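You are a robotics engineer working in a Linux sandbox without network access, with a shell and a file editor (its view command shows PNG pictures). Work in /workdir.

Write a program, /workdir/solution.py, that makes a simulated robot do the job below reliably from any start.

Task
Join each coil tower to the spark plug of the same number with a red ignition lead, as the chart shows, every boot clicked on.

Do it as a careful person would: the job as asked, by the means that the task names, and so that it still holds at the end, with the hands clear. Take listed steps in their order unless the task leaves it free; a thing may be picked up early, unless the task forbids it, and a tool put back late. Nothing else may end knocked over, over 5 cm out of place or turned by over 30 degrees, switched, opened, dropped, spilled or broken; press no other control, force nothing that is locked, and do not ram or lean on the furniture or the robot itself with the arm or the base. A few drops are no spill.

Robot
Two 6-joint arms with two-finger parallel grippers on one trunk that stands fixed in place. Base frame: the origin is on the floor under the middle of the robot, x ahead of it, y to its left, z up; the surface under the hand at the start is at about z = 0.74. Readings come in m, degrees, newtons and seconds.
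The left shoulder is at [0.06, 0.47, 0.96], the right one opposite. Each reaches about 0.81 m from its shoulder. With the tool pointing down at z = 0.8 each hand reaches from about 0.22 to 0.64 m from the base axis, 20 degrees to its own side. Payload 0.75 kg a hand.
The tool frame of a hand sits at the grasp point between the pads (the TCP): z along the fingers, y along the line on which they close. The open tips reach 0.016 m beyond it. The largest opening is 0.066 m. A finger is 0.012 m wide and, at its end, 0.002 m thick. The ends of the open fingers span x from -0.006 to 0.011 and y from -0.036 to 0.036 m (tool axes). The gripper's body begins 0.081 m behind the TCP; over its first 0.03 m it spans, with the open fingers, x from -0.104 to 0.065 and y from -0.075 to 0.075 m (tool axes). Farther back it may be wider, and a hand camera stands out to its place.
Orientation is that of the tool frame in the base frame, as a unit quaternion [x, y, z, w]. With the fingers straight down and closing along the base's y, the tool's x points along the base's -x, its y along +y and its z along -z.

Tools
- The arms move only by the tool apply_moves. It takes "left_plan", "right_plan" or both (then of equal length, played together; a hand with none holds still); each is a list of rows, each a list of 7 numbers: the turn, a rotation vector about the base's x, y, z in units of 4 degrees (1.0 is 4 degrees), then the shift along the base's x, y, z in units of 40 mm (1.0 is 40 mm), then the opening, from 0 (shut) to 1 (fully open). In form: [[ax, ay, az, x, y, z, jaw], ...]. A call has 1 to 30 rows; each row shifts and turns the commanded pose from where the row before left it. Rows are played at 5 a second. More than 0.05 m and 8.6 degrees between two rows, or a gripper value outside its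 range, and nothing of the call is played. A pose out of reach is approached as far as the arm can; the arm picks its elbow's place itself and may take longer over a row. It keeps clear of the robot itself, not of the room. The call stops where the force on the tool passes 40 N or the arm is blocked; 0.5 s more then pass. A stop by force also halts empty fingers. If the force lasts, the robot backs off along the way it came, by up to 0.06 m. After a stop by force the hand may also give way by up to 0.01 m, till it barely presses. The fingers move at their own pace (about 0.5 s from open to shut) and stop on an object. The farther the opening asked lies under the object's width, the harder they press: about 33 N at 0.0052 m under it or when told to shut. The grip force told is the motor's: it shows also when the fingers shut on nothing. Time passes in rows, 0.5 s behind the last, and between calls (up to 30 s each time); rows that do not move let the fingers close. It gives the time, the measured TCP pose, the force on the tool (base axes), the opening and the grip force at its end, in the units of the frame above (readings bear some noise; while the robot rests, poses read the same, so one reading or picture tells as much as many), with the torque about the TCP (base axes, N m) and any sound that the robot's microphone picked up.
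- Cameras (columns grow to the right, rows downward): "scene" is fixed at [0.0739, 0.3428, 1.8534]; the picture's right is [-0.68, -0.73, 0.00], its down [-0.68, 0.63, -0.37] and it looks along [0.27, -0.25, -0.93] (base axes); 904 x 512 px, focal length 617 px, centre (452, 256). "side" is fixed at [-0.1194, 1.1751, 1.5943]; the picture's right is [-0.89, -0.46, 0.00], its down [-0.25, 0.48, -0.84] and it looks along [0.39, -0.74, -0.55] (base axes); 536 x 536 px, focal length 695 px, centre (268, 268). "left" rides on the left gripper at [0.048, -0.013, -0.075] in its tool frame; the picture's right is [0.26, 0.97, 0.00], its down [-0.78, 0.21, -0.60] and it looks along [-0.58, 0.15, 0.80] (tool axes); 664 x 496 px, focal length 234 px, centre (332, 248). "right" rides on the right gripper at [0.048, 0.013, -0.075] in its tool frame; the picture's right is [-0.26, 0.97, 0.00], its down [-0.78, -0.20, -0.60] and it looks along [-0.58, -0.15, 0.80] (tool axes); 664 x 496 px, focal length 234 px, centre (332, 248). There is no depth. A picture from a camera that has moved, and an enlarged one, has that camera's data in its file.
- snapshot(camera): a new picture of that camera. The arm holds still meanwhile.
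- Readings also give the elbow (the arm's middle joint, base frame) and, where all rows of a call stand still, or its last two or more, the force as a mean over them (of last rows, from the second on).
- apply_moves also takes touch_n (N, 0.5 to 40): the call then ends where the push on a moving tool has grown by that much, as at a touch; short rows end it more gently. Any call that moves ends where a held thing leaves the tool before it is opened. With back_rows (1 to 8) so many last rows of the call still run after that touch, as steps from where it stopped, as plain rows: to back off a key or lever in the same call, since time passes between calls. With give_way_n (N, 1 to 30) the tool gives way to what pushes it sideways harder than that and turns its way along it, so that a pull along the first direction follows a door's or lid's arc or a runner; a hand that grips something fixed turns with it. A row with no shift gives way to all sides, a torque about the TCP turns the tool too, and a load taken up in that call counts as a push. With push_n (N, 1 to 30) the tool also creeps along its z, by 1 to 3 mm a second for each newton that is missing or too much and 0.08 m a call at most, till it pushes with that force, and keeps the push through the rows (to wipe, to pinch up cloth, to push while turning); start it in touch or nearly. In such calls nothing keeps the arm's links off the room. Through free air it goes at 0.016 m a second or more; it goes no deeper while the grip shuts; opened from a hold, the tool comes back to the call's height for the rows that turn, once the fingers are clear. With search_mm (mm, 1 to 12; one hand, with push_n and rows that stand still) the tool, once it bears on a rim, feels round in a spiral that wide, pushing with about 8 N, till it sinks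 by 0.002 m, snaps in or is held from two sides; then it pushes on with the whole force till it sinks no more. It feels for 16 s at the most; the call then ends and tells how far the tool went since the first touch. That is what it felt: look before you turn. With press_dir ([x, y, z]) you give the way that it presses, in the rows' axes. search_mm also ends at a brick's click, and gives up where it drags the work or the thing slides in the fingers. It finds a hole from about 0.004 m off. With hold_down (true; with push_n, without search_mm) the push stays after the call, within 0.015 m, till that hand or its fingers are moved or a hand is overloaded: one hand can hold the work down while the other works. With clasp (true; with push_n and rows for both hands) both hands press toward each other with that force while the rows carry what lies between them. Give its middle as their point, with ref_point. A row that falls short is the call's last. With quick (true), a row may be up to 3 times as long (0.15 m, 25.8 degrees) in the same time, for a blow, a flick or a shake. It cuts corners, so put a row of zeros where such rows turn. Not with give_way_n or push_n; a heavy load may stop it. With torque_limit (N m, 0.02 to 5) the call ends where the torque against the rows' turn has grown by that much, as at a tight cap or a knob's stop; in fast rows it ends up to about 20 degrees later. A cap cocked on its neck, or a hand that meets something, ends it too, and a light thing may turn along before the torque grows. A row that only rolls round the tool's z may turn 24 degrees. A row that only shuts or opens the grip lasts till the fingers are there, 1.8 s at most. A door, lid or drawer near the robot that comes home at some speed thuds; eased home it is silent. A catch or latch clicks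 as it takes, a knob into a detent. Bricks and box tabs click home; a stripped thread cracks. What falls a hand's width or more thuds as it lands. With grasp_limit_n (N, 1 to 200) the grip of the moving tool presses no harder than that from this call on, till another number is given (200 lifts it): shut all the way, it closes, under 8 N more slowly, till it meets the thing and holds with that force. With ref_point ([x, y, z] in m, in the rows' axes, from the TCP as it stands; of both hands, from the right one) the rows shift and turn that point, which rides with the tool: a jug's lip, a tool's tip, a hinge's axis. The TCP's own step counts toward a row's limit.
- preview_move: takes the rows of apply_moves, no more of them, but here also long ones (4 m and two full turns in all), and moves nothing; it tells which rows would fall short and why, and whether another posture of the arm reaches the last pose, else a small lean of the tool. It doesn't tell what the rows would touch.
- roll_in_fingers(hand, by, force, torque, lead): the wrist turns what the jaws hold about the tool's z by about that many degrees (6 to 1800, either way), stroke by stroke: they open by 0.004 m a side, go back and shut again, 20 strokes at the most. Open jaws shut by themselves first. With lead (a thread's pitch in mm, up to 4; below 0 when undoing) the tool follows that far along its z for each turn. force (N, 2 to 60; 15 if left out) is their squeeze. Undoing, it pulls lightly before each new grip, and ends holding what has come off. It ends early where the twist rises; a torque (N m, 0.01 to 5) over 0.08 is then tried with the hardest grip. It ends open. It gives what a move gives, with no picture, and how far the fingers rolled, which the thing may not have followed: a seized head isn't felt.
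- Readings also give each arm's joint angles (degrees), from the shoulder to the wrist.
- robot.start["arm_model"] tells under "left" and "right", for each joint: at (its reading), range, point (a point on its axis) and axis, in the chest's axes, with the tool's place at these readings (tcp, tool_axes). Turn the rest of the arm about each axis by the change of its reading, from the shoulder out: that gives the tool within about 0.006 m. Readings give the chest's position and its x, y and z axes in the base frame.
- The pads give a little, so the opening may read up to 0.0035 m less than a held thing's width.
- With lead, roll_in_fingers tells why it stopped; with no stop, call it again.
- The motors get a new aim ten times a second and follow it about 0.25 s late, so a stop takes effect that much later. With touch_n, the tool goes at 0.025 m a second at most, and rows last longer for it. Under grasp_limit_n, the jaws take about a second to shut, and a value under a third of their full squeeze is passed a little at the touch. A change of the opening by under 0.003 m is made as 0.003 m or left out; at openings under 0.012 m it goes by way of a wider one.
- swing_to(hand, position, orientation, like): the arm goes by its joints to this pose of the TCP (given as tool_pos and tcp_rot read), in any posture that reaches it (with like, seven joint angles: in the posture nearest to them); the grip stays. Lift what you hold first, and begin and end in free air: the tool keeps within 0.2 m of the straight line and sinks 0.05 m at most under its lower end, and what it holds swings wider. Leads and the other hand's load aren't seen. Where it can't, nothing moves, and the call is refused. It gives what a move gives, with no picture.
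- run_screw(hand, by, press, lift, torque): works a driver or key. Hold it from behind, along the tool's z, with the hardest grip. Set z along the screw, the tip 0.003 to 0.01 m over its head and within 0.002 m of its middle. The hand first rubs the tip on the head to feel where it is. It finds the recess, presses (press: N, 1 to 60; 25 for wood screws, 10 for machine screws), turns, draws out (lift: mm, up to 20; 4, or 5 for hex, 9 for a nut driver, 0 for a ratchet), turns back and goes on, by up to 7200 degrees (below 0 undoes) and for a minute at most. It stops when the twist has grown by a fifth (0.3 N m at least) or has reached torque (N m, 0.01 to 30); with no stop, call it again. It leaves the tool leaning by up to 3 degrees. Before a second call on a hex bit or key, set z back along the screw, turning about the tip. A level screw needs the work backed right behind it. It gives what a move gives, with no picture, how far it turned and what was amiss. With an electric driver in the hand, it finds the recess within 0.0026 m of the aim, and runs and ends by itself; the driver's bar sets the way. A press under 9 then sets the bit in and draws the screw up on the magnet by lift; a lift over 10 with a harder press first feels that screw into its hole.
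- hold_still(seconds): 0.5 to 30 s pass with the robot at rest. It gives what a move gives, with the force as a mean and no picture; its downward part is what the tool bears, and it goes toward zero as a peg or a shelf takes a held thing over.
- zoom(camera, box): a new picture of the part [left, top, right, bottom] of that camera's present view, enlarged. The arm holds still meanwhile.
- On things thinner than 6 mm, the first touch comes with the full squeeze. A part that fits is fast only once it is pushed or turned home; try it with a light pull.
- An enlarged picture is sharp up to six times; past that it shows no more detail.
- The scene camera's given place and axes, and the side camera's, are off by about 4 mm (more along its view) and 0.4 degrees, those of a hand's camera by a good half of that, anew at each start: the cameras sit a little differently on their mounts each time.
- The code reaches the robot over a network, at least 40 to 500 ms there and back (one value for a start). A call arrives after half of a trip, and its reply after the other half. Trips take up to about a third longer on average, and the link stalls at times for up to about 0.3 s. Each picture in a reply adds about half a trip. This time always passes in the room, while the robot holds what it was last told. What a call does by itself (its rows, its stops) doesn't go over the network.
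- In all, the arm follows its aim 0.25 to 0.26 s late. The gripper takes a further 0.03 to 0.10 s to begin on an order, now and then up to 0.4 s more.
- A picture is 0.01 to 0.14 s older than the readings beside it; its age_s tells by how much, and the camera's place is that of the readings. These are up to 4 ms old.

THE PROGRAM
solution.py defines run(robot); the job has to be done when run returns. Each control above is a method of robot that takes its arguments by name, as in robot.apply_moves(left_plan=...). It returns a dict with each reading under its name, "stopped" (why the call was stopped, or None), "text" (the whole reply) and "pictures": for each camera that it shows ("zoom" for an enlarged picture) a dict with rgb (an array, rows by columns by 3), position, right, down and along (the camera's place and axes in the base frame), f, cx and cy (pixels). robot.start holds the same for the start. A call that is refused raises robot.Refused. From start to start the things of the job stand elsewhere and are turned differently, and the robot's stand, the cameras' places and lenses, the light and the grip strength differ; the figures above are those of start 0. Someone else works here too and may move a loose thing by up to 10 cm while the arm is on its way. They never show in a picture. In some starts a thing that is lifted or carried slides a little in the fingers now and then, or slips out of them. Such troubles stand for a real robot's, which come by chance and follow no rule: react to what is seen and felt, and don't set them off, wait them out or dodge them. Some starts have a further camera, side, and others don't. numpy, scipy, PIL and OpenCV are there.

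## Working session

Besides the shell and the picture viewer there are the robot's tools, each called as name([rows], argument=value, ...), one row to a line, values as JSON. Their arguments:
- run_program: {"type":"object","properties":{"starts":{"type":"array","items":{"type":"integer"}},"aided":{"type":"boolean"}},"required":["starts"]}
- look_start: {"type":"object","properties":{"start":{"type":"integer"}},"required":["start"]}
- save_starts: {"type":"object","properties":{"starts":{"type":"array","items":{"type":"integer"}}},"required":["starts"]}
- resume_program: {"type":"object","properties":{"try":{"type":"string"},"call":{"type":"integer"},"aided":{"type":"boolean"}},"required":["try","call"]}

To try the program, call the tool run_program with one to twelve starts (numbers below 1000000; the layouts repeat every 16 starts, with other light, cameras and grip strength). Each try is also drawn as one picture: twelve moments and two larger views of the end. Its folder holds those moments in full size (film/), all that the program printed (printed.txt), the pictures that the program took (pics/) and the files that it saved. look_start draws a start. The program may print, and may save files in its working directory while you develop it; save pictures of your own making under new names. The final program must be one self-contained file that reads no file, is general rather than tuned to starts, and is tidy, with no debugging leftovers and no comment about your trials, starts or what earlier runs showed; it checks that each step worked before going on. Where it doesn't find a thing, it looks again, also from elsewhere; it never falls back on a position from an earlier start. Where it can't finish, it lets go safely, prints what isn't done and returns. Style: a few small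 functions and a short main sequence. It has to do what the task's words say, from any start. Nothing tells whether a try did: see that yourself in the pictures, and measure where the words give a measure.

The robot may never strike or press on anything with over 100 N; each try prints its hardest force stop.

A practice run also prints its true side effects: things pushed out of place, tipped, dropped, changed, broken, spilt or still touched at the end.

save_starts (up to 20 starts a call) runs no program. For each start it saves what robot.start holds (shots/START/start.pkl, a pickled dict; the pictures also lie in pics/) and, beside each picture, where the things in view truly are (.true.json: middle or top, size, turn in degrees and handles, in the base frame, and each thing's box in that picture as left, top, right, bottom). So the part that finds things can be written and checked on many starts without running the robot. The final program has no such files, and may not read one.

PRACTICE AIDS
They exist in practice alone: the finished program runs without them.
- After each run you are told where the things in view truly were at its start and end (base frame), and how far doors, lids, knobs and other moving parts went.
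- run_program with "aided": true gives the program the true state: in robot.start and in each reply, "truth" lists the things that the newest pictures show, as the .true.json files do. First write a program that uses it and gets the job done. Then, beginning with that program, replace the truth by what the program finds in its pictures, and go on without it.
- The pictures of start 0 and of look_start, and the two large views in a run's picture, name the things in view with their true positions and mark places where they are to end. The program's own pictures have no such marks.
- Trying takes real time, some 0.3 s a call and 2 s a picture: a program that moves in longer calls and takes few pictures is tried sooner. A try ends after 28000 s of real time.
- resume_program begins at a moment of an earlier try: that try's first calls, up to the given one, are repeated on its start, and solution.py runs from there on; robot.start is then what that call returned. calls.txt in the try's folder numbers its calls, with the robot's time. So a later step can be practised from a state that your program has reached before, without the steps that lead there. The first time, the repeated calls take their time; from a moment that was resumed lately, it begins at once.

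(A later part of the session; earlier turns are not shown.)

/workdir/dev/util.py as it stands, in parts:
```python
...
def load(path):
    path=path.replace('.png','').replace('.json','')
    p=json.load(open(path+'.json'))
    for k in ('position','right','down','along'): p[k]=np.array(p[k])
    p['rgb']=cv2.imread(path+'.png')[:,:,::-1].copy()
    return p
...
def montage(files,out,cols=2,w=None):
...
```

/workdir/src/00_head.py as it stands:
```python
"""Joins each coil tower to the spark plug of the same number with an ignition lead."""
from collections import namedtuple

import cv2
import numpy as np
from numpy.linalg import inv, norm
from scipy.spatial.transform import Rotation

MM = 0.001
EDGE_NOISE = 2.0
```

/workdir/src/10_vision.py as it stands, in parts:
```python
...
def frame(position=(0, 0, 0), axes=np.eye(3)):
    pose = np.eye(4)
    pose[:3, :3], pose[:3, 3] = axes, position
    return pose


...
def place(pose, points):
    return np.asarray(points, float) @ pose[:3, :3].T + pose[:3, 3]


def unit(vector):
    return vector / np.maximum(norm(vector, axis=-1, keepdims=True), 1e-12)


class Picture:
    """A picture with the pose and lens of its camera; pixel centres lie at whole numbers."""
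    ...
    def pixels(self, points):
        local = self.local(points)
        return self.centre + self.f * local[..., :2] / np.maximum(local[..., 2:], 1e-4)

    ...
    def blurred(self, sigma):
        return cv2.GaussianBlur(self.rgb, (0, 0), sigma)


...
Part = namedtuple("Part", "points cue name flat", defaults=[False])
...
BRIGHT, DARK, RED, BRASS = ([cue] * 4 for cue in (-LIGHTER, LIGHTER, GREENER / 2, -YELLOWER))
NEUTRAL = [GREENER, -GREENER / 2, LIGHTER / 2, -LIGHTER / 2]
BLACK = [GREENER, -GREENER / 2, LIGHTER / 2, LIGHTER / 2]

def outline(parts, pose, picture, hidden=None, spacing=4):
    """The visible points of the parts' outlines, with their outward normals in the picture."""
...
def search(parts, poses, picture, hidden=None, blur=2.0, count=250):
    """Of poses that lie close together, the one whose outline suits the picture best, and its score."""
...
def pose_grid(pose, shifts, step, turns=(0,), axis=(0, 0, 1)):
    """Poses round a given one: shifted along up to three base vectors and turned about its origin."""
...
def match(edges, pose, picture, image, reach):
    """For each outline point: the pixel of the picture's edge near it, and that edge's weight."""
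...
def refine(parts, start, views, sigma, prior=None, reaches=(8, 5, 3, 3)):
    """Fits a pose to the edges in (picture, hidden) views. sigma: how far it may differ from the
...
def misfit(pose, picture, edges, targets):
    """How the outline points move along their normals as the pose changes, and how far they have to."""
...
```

View /workdir/pics/a.png

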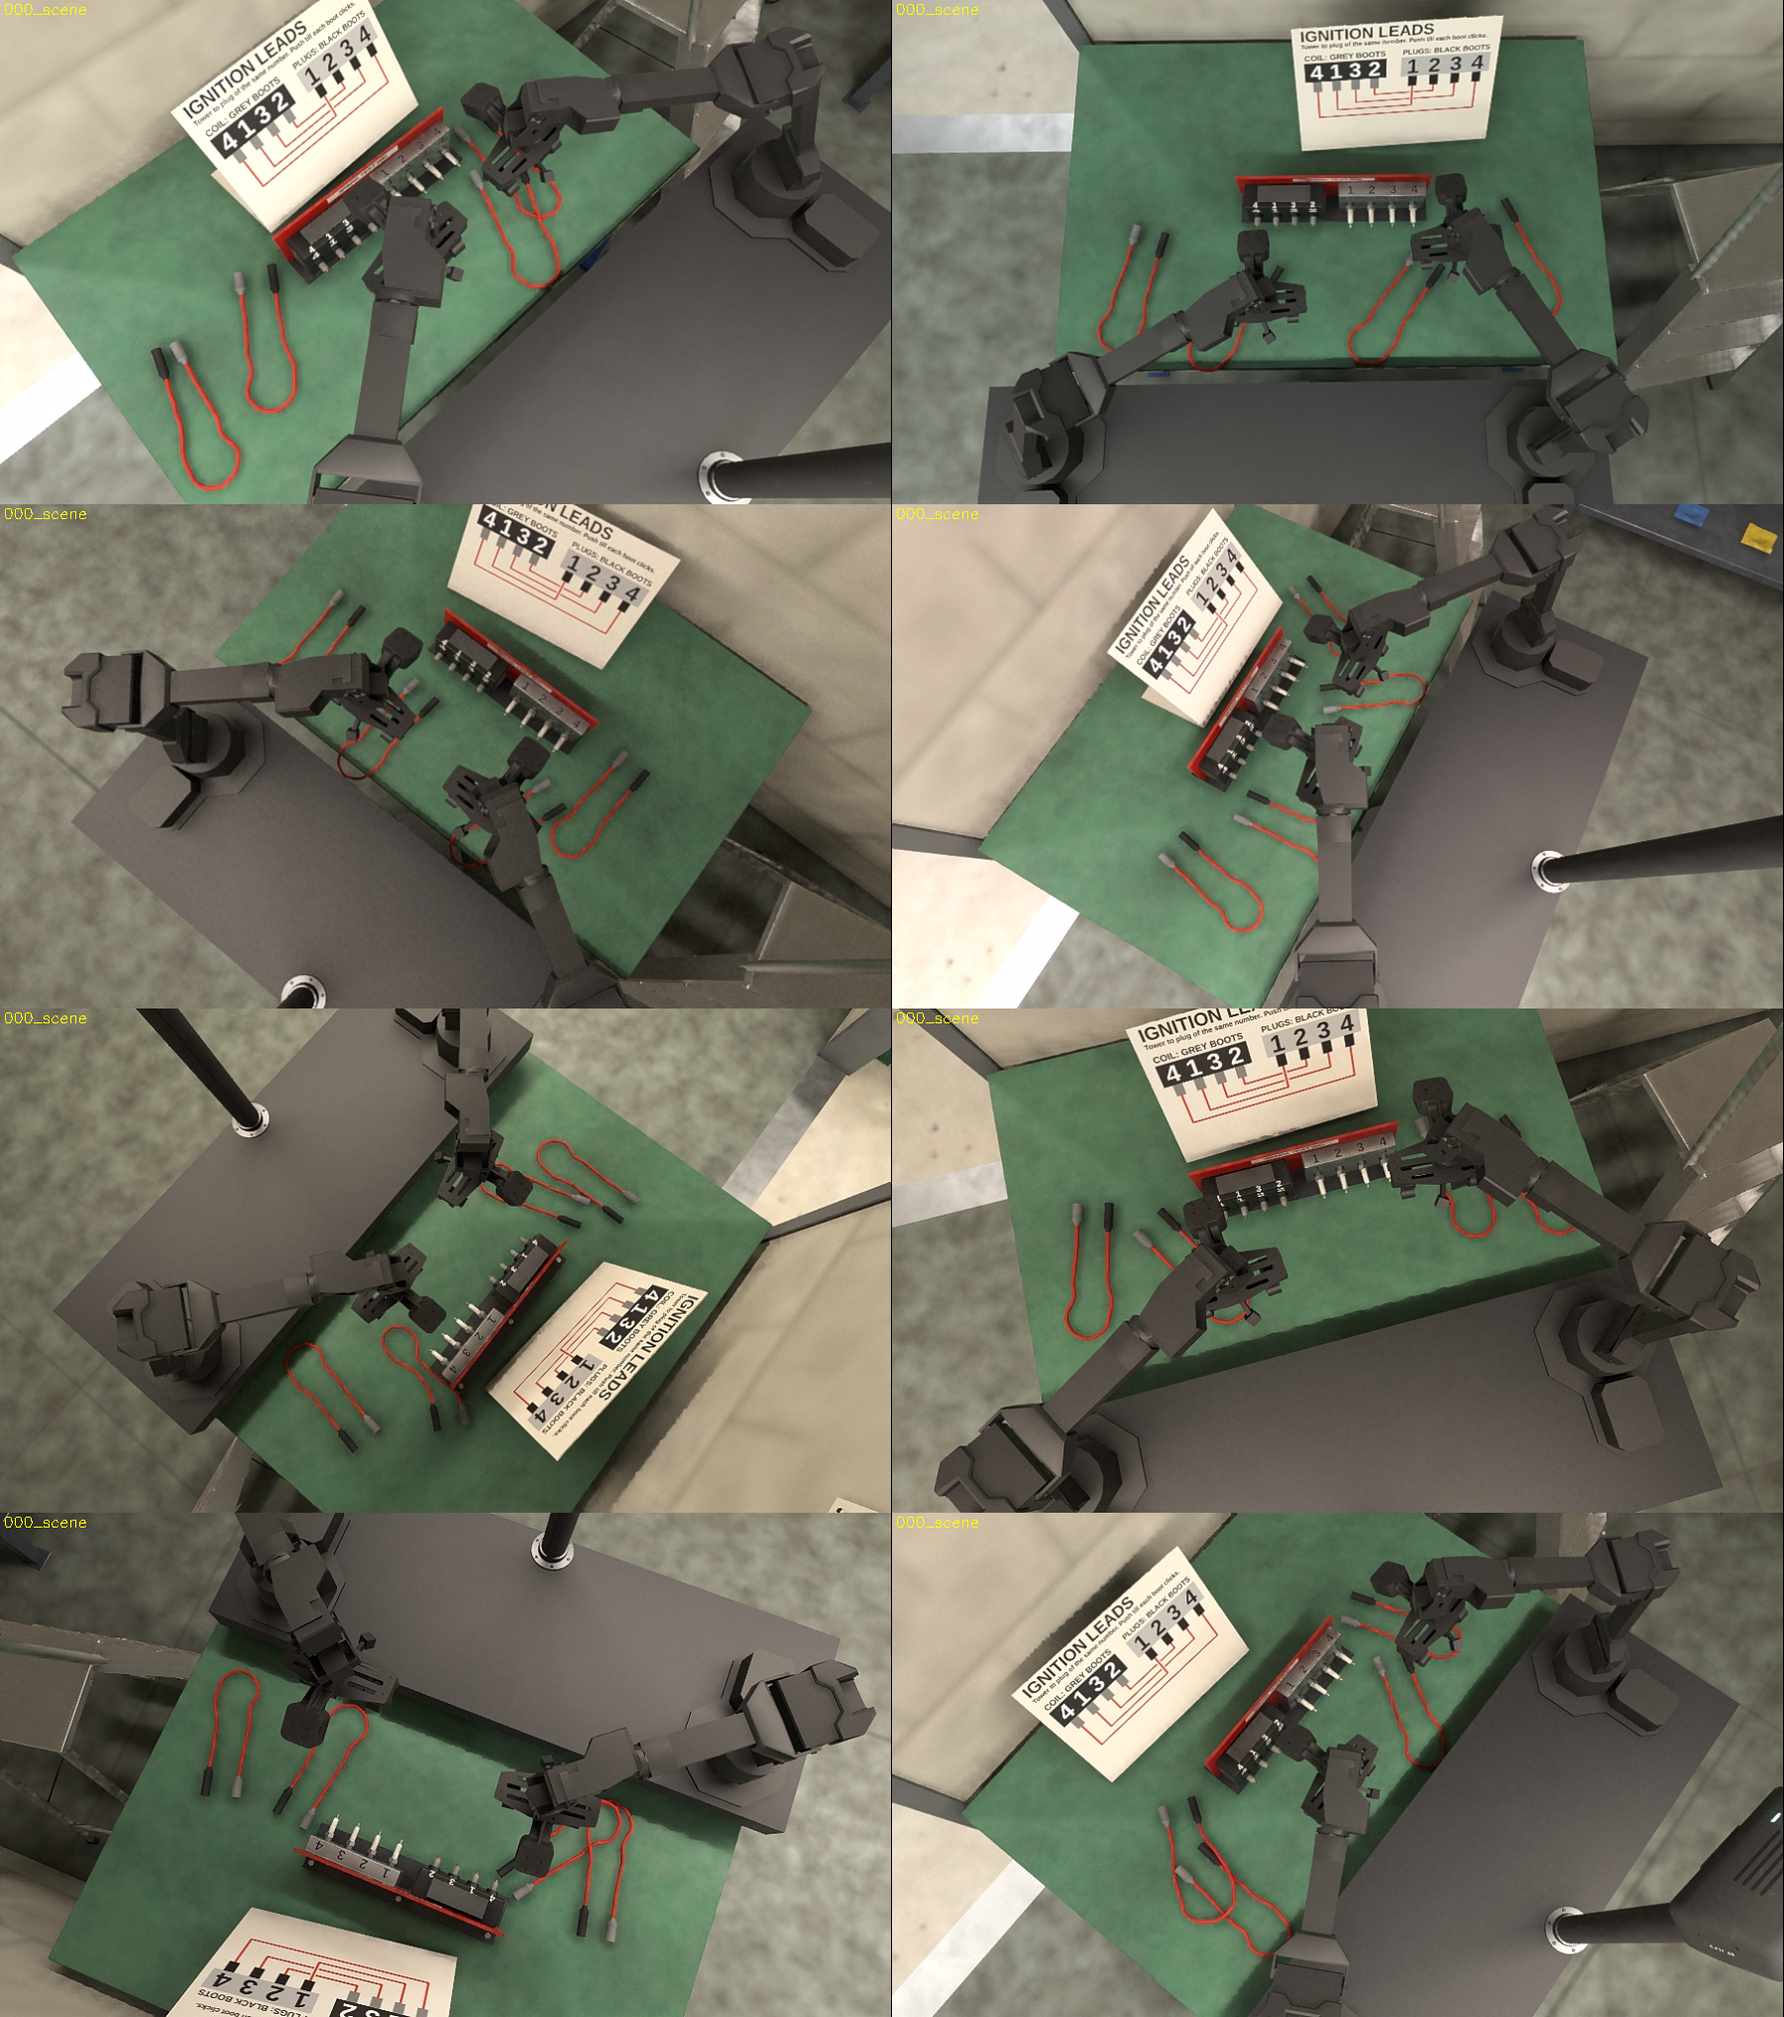

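View /workdir/pics/b.png

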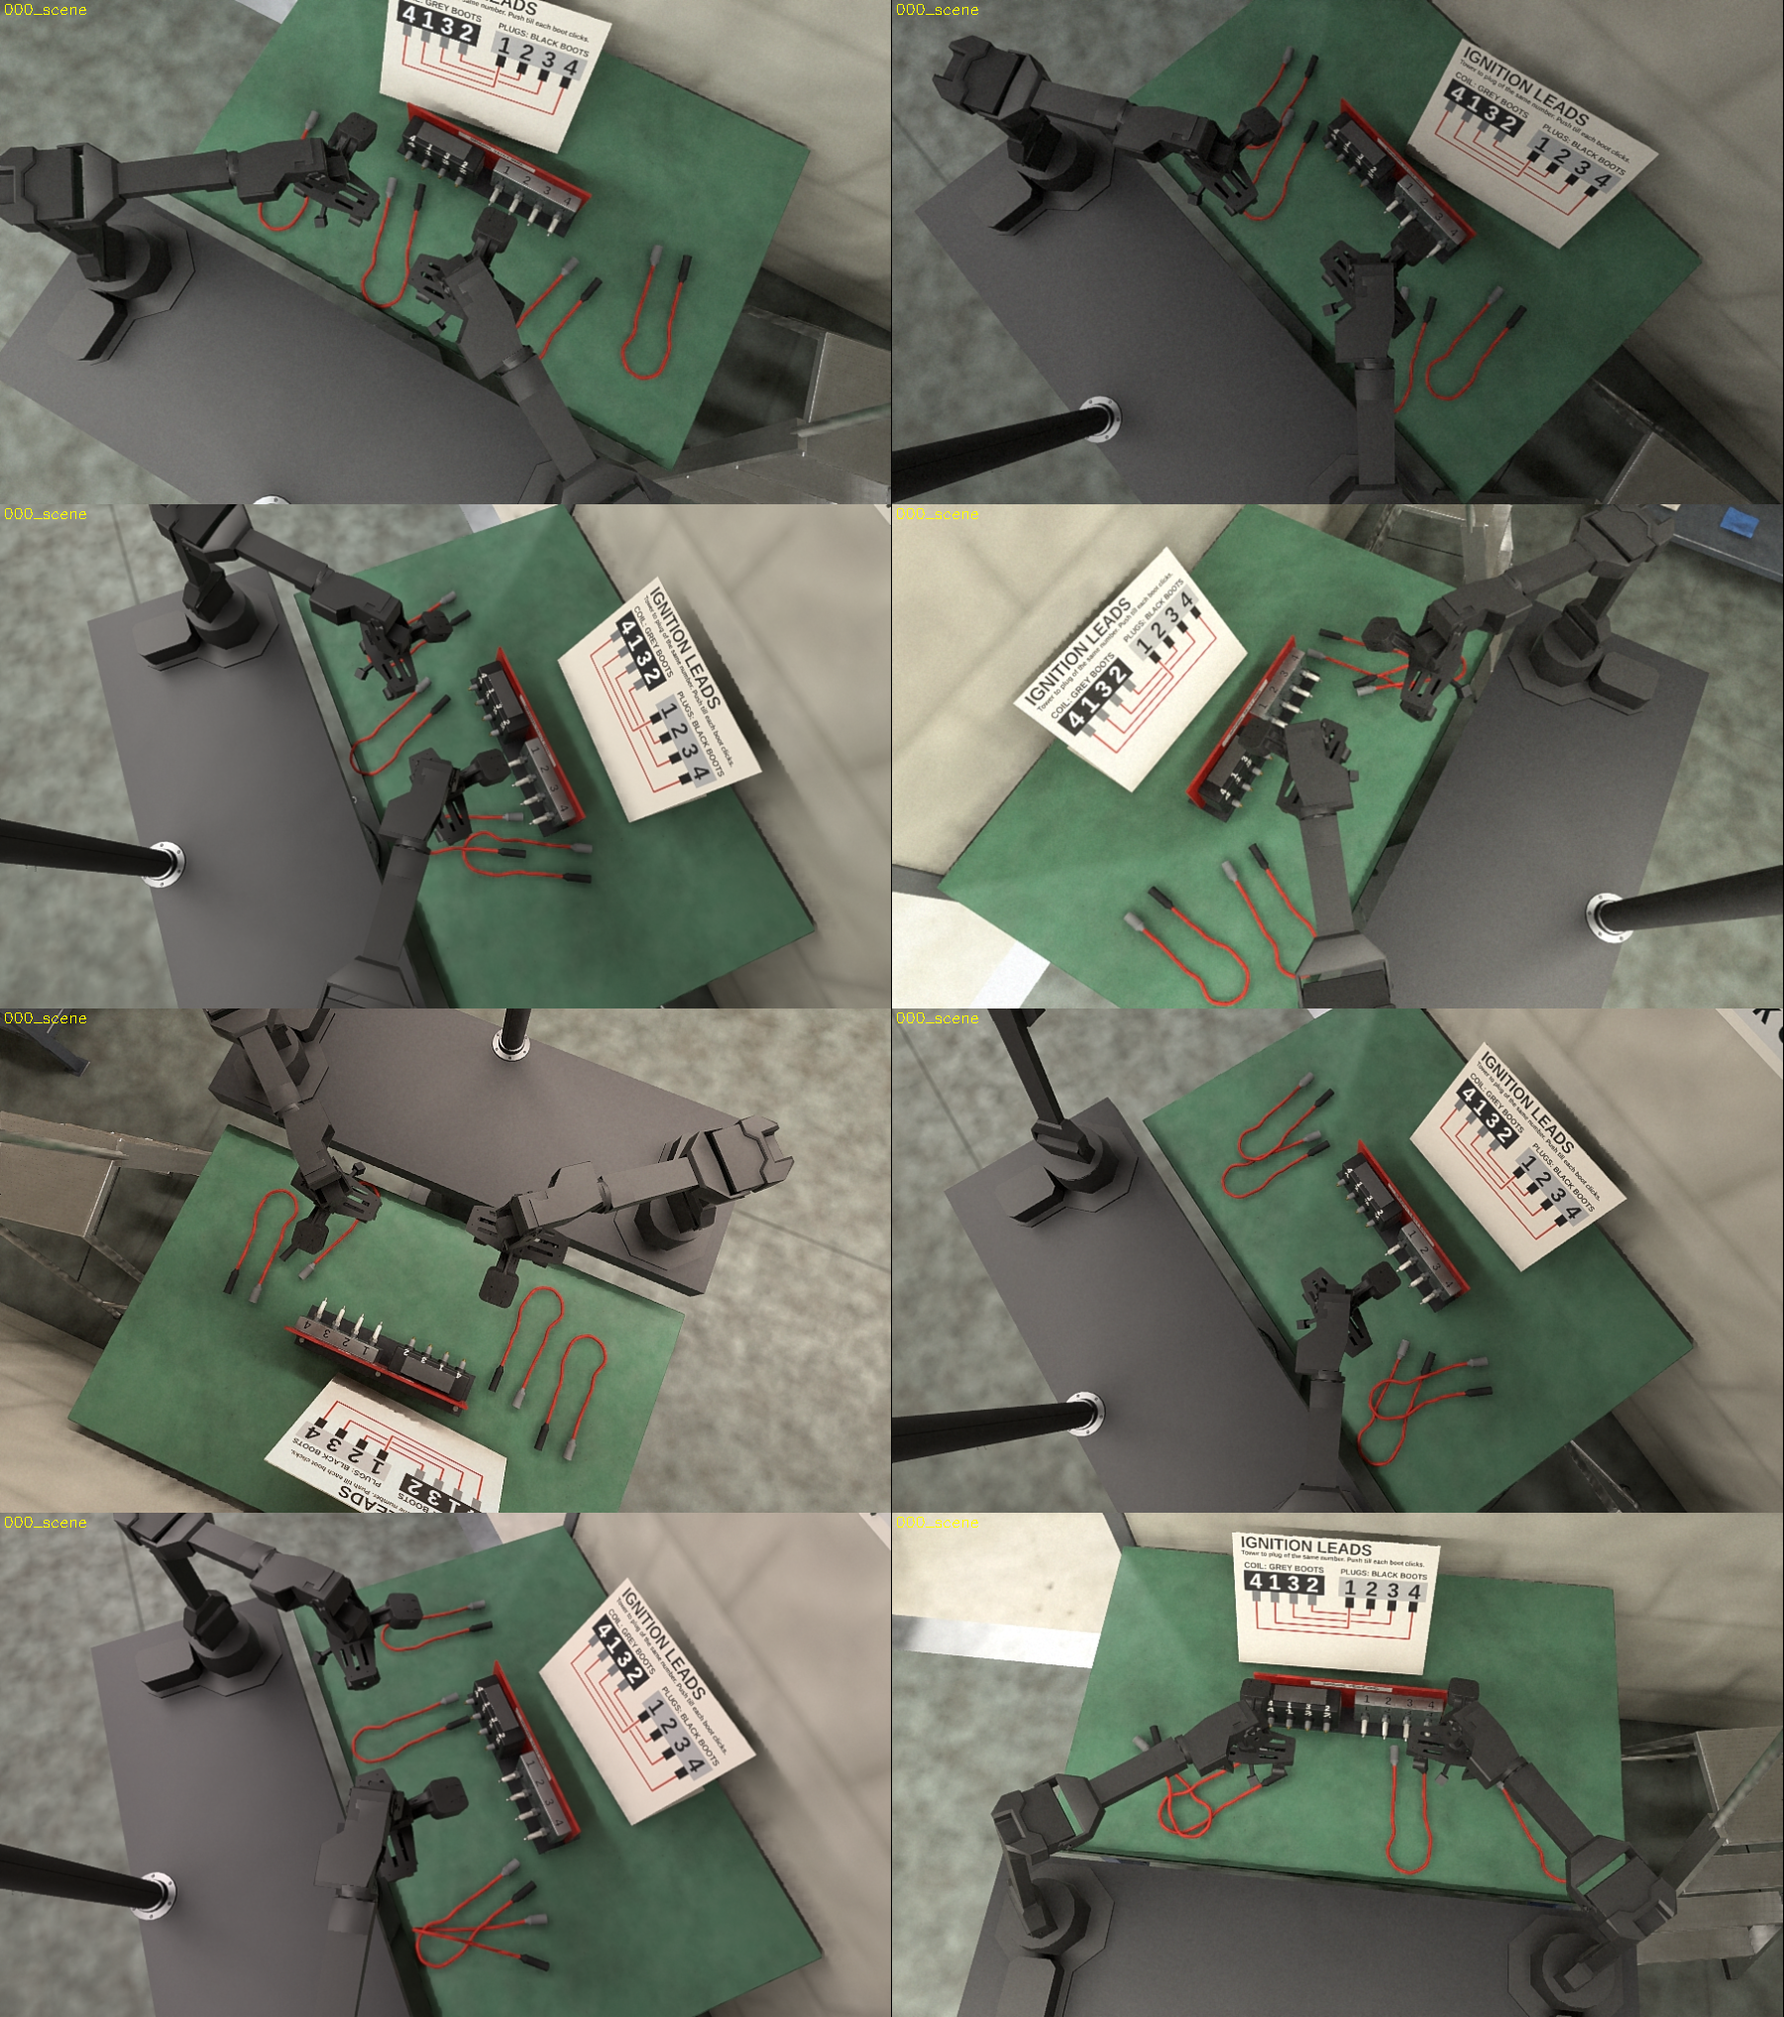

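```bash
cd /workdir; cat > src/20_models.py <<'EOF'


# ---------------------------------------------------------------- shapes (mm)

# The rig's x is the way a boot is pushed, from the tips of the posts; its z is 0 at their axes.
TABLE, POST_HEIGHT = 0.74, 0.05
Kind = namedtuple("Kind", "name hand posts face seat radius length profile")
GREY = Kind("tower", "left", (165, 125, 85, 45), 27.9, 0.0207, 0.0096, 0.044,
            [(0, 10.1), (3.1, 10.2), (4.2, 9.6), (29.4, 9.6), (31.1, 10.2), (33, 10.2), (40, 5.2), (44, 4.8)])
BLACK = Kind("plug", "right", (-35, -80, -125, -170), 51.8, 0.036, 0.0086, 0.060,
             [(0, 9.1), (3.2, 9.2), (4.2, 8.6), (45.2, 8.6), (46.7, 9.3), (48.7, 9.3), (56, 5.2), (60, 4.8)])
DIGITS = {
    1: [(-1.6, 9.8), (-6.3, 6.8), (-6.3, 3.6), (-1.6, 6.4), (-1.6, -6.7), (-6.4, -6.7), (-6.4, -9.7), (7, -9.7),
        (7, -6.7), (2.4, -6.7), (2.4, 9.8)],
    2: [(-3.9, 9), (-5.8, 7.2), (-6.8, 4.1), (-3.1, 3.9), (-2.3, 5.8), (-0.2, 6.7), (1.8, 5.9), (2.3, 4.2), (1.4, 2),
        (-4, -2.8), (-6, -5.3), (-7.1, -7.3), (-7.1, -9.8), (6.3, -9.8), (6.3, -6.7), (-2.5, -6.7), (-1.1, -4.8),
        (4, -0.5), (5.6, 1.7), (6.2, 4.5), (5.4, 7.4), (3.7, 8.9), (-0.3, 9.9)],
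    3: [(-0.3, 9.9), (-3.7, 9.2), (-6, 7.4), (-6.9, 4.5), (-3.2, 4.2), (-2.3, 6.2), (-0.3, 6.8), (1.6, 5.9), (2.2, 4.2),
        (1.3, 2.3), (-2.4, 1.8), (-2.4, -1.3), (0.4, -1.5), (2, -2.3), (2.6, -4), (1.6, -6), (-0.6, -6.6), (-2.6, -5.8),
        (-3.5, -3.7), (-7.4, -4.1), (-6.4, -7.1), (-4.3, -8.9), (-0.5, -9.8), (3.6, -9), (5.8, -6.9), (6.5, -3.9),
        (5.5, -1.3), (2.5, 0.2), (5.2, 2), (6.1, 4.7), (5.4, 7.4), (3.4, 9.2)],
    4: [(0.9, 9.9), (-7.6, -2.7), (-7.6, -5.7), (1.2, -5.7), (1.2, -9.8), (5, -9.8), (5, -5.7), (7.6, -5.7), (7.6, -2.7),
        (5, -2.7), (5, 9.9)]}


def block(x, y, z, rounding=0):
    corners = np.array(list(product(x, y, z)), float)
    inward = np.sign(corners.mean(0) - corners)[:, None]
    arc = unit(np.array(list(product(range(3), repeat=3))[1:], float)) if rounding else np.zeros((1, 3))
    return (corners[:, None] + rounding * inward * (1 - arc)).reshape(-1, 3) * MM


def turned(profile, y=0):
    """A solid of revolution about x, from (x, radius) pairs."""
    angles = np.arange(32) * np.pi / 16
    return np.concatenate([np.c_[np.full(32, x), y + r * np.cos(angles), r * np.sin(angles)] for x, r in profile]) * MM


def digit_shape(kind, y, number):
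    points = np.array(DIGITS[number])
    corners = np.c_[np.full(len(points), kind.face), y - 0.2 - points[:, 0], 29.8 + points[:, 1]] * MM
    return Part(corners, BRIGHT if kind is GREY else DARK, f"digit {y}", True)


def rig_shape(numbers):
    """The rig; numbers maps the y of a post to the digit over it, where that is known."""
    spans = [(y, y + 51.1) for y in np.arange(-4, 4) * 51.1]
    parts = [Part(block((24.5, 110), span, (-49.8, -41.4)), DULL, "base") for span in spans]
    parts += [Part(block((84, 90.2), span, (-41.4, 71.4)), RED, "back") for span in spans]
    parts += [Part(block((84, 84), (-85, 85), (53.2, 69.4)), BRIGHT, "label"),
              Part(block((51.8, 84), (-194.6, -9.9), (-41.4, 46), 3.2), NEUTRAL, "head"),
              Part(block((27.9, 84), (20.2, 189.6), (-41.4, 45.9), 6), DULL, "coil"),
              Part(block((39, 74), (50, 159), (45.9, 51)), None, "lid")]
    parts += [digit_shape(kind, y, numbers[y]) for kind in (GREY, BLACK) for y in kind.posts if y in numbers]
    for y in GREY.posts:
        parts += [Part(turned([(4.4, 4.7), (7.3, 6.2), (20.7, 6.2)], y), BRIGHT, f"post {y}"),
                  Part(turned([(0, 2.6), (0.5, 3), (4.4, 3)], y), BRASS, f"tip {y}")]
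    for y in BLACK.posts:
        parts += [Part(turned([(4.2, 3.3), (9.7, 5.2), (36.2, 5.2)], y), BRIGHT, f"post {y}"),
                  Part(turned([(-2, 3.2), (4.2, 3.2)], y), None, f"tip {y}")]
    return parts


def boot_shape(kind):
    """A boot, with the origin at its mouth and x pointing out of it, and the start of its lead."""
    rings = [(-x, r) for x, r in kind.profile]
    parts = [Part(turned(rings[a:b]), NEUTRAL, "boot") for a, b in ((0, 3), (2, 4), (3, 7), (6, 8))]
    return parts + [Part(turned([(rings[-1][0], 3.8), (rings[-1][0] - 10, 4.5)]), None, "lead")]


def finger_shapes(opening):
    """Both fingers in the tool's frame."""
    blade = np.array([(-1.9, 0, 15.2), (7.9, 0, 15.2), (-1.9, 2.2, 15.2), (7.9, 2.2, 15.2), (18.9, 5.7, -38.5),
                      (18.9, 24.9, -38.5), (-25.2, 6.1, -53.3), (-25.2, 26.2, -53.3)]) * MM
    knuckle = turned([(7.1, 8.9), (26.2, 8.9)])[:, [1, 0, 2]] + np.array([18.1, 0, -50.6]) * MM
    pieces = (blade, DULL), (knuckle, DULL), (block((-22, 19.5), (6, 26.2), (-72, -55)), None)
    return [Part((points + [0, opening / 2, 0]) * [1, side, 1], cue, f"finger {side}")
            for side in (-1, 1) for points, cue in pieces]
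EOF
sed -i 's/^BLACK = \[GREENER/DULL = [GREENER/' src/10_vision.py
sed -i 's/^from collections import namedtuple/from collections import namedtuple\nfrom itertools import permutations, product/' src/00_head.py
cat > dev/lib.py <<'EOF'
import sys,glob,pickle,json,time; sys.path.insert(0,'/workdir/dev')
exec(''.join(open(f).read() for f in sorted(glob.glob('/workdir/src/*.py'))))
import util
np.set_printoptions(precision=3,suppress=True,linewidth=200)
def bgr(pic,gamma=.7): return np.ascontiguousarray((255*(pic.rgb/255)**gamma).astype(np.uint8)[:,:,::-1])
def draw(parts,T,pic,hid=None,im=None,gamma=.7):
    if im is None: im=bgr(pic,gamma)
    e=outline(parts,T,pic,hid)
    if len(e.points):
        t,w=match(e,T,pic,pic.blurred(.8),3);J,m=misfit(T,pic,e,t)
        for q,a,b in zip(pic.pixels(place(T,e.points[:,:3])),w,m): cv2.circle(im,tuple(np.round(q).astype(int)),1,(0,255,255) if a>.3 and abs(b)<1.2 else (255,0,255),-1)
    return im
def pic(f): return Picture(util.load(f))
def ypr(T):
    e=Rotation.from_matrix(T[:3,:3]).as_euler('ZXY',degrees=True); return np.array([e[0],-e[2],e[1]])
EOF
cat > dev/t1.py <<'EOF'
from lib import *
ims=[];out={}
for i in range(16):
    p=pic(f'/workdir/shots/{i}/pics/000_scene');t=time.time()
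    S=rig_shape({})
    T,s=search(S,pose_grid(frame([.52,0,.79]),[[.1,0,0],[0,.15,0]],.005,range(-16,17,2)),p,None,2.5,150)
    f=refine(S,T,[(p,None)],[.02,.02,.001,.2,.2,5],reaches=(4,3,2,2))
    print(i,T[:3,3],round(s,2),f.pose[:3,3],ypr(f.pose),round(f.share,2),round(time.time()-t,1));out[i]=f.pose
    u,v=p.pixels(f.pose[:3,3]).astype(int);ims.append(np.pad(draw(S,f.pose,p),((200,200),(200,200),(0,0)))[v+60:v+340,u+60:u+340])
util.montage(ims,'/workdir/pics/a.png',4,400)
pickle.dump(out,open('/workdir/dev/rigs.pkl','wb'))
EOF
cd dev; python3 t1.py
```

```text
0 [0.505 0.075 0.79 ] 0.75 [0.505 0.076 0.79 ] [-0.076 -0.005  0.023] 0.5 0.7
1 [ 0.505 -0.07   0.79 ] 0.81 [ 0.504 -0.072  0.79 ] [ 0.109 -0.029 -0.002] 0.53 0.8
2 [0.51  0.085 0.79 ] 0.78 [0.507 0.085 0.79 ] [-0.531 -0.046  0.002] 0.45 0.8
3 [ 0.515 -0.025  0.79 ] 0.81 [ 0.514 -0.024  0.79 ] [ 0.034 -0.017 -0.002] 0.47 0.8
4 [0.445 0.03  0.79 ] 0.74 [0.447 0.031 0.79 ] [ 0.209 -0.035 -0.002] 0.44 0.7
5 [ 0.455 -0.03   0.79 ] 0.76 [ 0.453 -0.031  0.79 ] [-0.131 -0.032  0.001] 0.51 0.7
6 [ 0.46 -0.03  0.79] 0.68 [ 0.46  -0.031  0.79 ] [-0.17  -0.009  0.001] 0.43 0.9
7 [ 0.445 -0.035  0.79 ] 0.76 [ 0.445 -0.034  0.79 ] [-0.387 -0.029  0.013] 0.48 0.7
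8 [ 0.51  -0.025  0.79 ] 0.76 [ 0.51  -0.023  0.79 ] [-0.08  -0.048 -0.002] 0.4 0.7
9 [ 0.505 -0.03   0.79 ] 0.73 [ 0.501 -0.032  0.79 ] [-0.317 -0.012 -0.003] 0.49 1.0
10 [ 0.505 -0.035  0.79 ] 0.78 [ 0.505 -0.036  0.79 ] [-0.224 -0.039  0.   ] 0.43 0.9
11 [ 0.515 -0.02   0.79 ] 0.76 [ 0.512 -0.022  0.79 ] [-0.095 -0.022 -0.009] 0.44 0.6
12 [0.515 0.02  0.79 ] 0.8 [0.515 0.021 0.79 ] [ 0.261 -0.023  0.001] 0.46 0.6
13 [ 0.515 -0.025  0.79 ] 0.78 [ 0.512 -0.027  0.79 ] [ 0.134 -0.041  0.004] 0.53 0.8
14 [0.505 0.01  0.79 ] 0.81 [0.505 0.011 0.79 ] [-0.24  -0.041 -0.016] 0.51 0.8
15 [ 0.51 -0.02  0.79] 0.71 [ 0.506 -0.022  0.79 ] [ 0.106 -0.022  0.001] 0.46 0.6
```

View /workdir/pics/a.png

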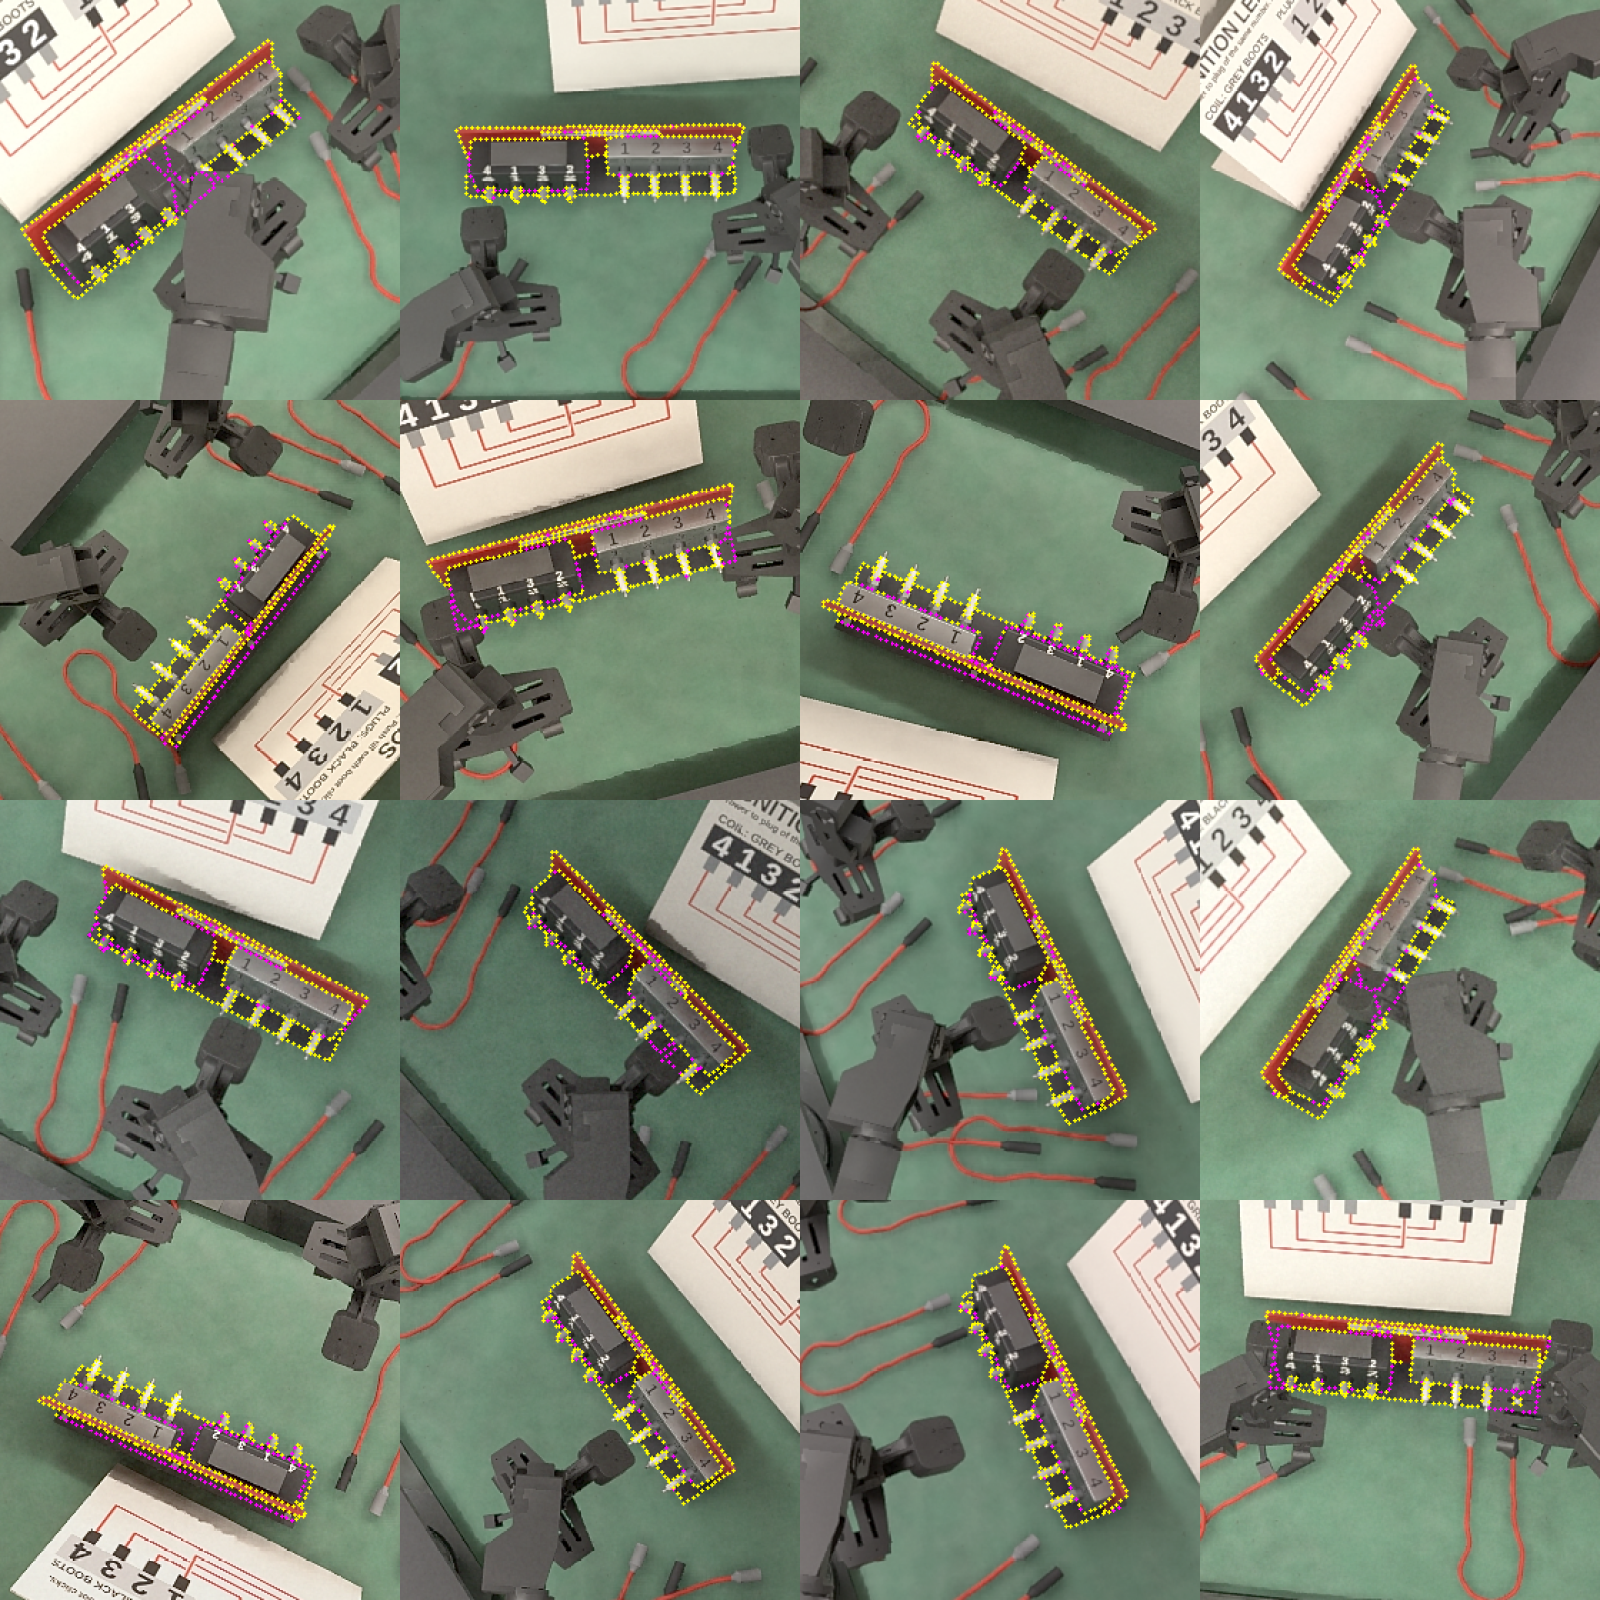

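```bash
cd /workdir; for d in runs/00[4-6]*; do echo $d; ls $d/pics | grep png | tr '\n' ' '; echo; done; cat runs/006_start0/printed.txt | cut -c1-220 | tail -30; cat runs/006_start0/calls.txt | tail -5; cat runs/006_start0/pics/$(ls runs/006_start0/pics | grep json | grep -v true | tail -1)
```

```text
runs/004_start0
000_left.png 000_right.png 000_scene.png 000_side.png 102_zoom.png 104_zoom.png 107_zoom.png 109_zoom.png 111_zoom.png 114_zoom.png 116_zoom.png 118_zoom.png 121_zoom.png 123_zoom.png 128_left.png 129_zoom.png 134_left.png 135_zoom.png 136_zoom.png 
runs/005_start0
000_left.png 000_right.png 000_scene.png 000_side.png 018_scene.png 030_scene.png 033_scene.png 034_zoom.png 035_zoom.png 040_scene.png 041_zoom.png 042_zoom.png 044_scene.png 046_scene.png 048_scene.png 050_scene.png 052_scene.png 054_scene.png 055_zoom.png 056_zoom.png 
runs/006_start0
000_left.png 000_right.png 000_scene.png 000_side.png 006_left.png 007_zoom.png 010_zoom.png 013_zoom.png 017_zoom.png 020_zoom.png 024_zoom.png 027_zoom.png 033_zoom.png 034_zoom.png 038_zoom.png 039_zoom.png 043_zoom.png 
rig [0.4691 0.1784 0.8009]
rig [0.461  0.2248 0.8313]
rig [0.4793 0.0271 0.8307]
rig [0.5006 0.2436 0.8705]
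rig [0.4875 0.076  0.8703]
grey [0.6072 0.3793 0.8264]
black [0.6072 0.3793 0.8264]
grey [0.6007 0.3691 0.8309]
black [0.6007 0.3691 0.8309]
grey [0.5984 0.3912 0.8284]
Traceback (most recent call last):
  File "solution.py", line 93, in run
    L.go(x,tool_rot(*ypr)); L.go(x,tool_rot(*ypr)); shot(L,[0.62,0.372,0.75],5,'grey'); shot(L,[0.585,0.318,0.75],4,'black')
                                                                                        ~~~~^^^^^^^^^^^^^^^^^^^^^^^^^^^^^^^^
  File "solution.py", line 86, in shot
    zoom_at(robot,H.name,p,X,k); print(tag,H.pos)
    ~~~~~~~^^^^^^^^^^^^^^^^^^^^
  File "solution.py", line 54, in zoom_at
    return robot.zoom(camera=cam,box=[int(u-w/k/2),int(v-h/k/2),int(u+w/k/2),int(v+h/k/2)])
           ~~~~~~~~~~^^^^^^^^^^^^^^^^^^^^^^^^^^^^^^^^^^^^^^^^^^^^^^^^^^^^^^^^^^^^^^^^^^^^^^
Refused: -38 is not a number from 0 to 496
33 33.1 s zoom
34 33.2 s zoom
35 39.0 s apply_moves
36 39.9 s apply_moves
37 39.9 s zoom
{"position": [0.5719, 0.3511, 0.9041], "right": [-0.8223, 0.5689, 0.0115], "down": [0.4636, 0.6581, 0.5932], "along": [0.33, 0.4931, -0.8049], "f": 1168.3, "cx": 564.2, "cy": 679.8, "age_s": 0.034}
```

```bash
cd /workdir; python3 -c "
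import sys; sys.path.insert(0,'dev')
import util
util.montage([f'runs/004_start0/pics/{n}.png' for n in ('104_zoom','107_zoom','111_zoom','116_zoom','121_zoom','128_left')],'pics/a.png',3,600)
"
```

```text
(no output)
```

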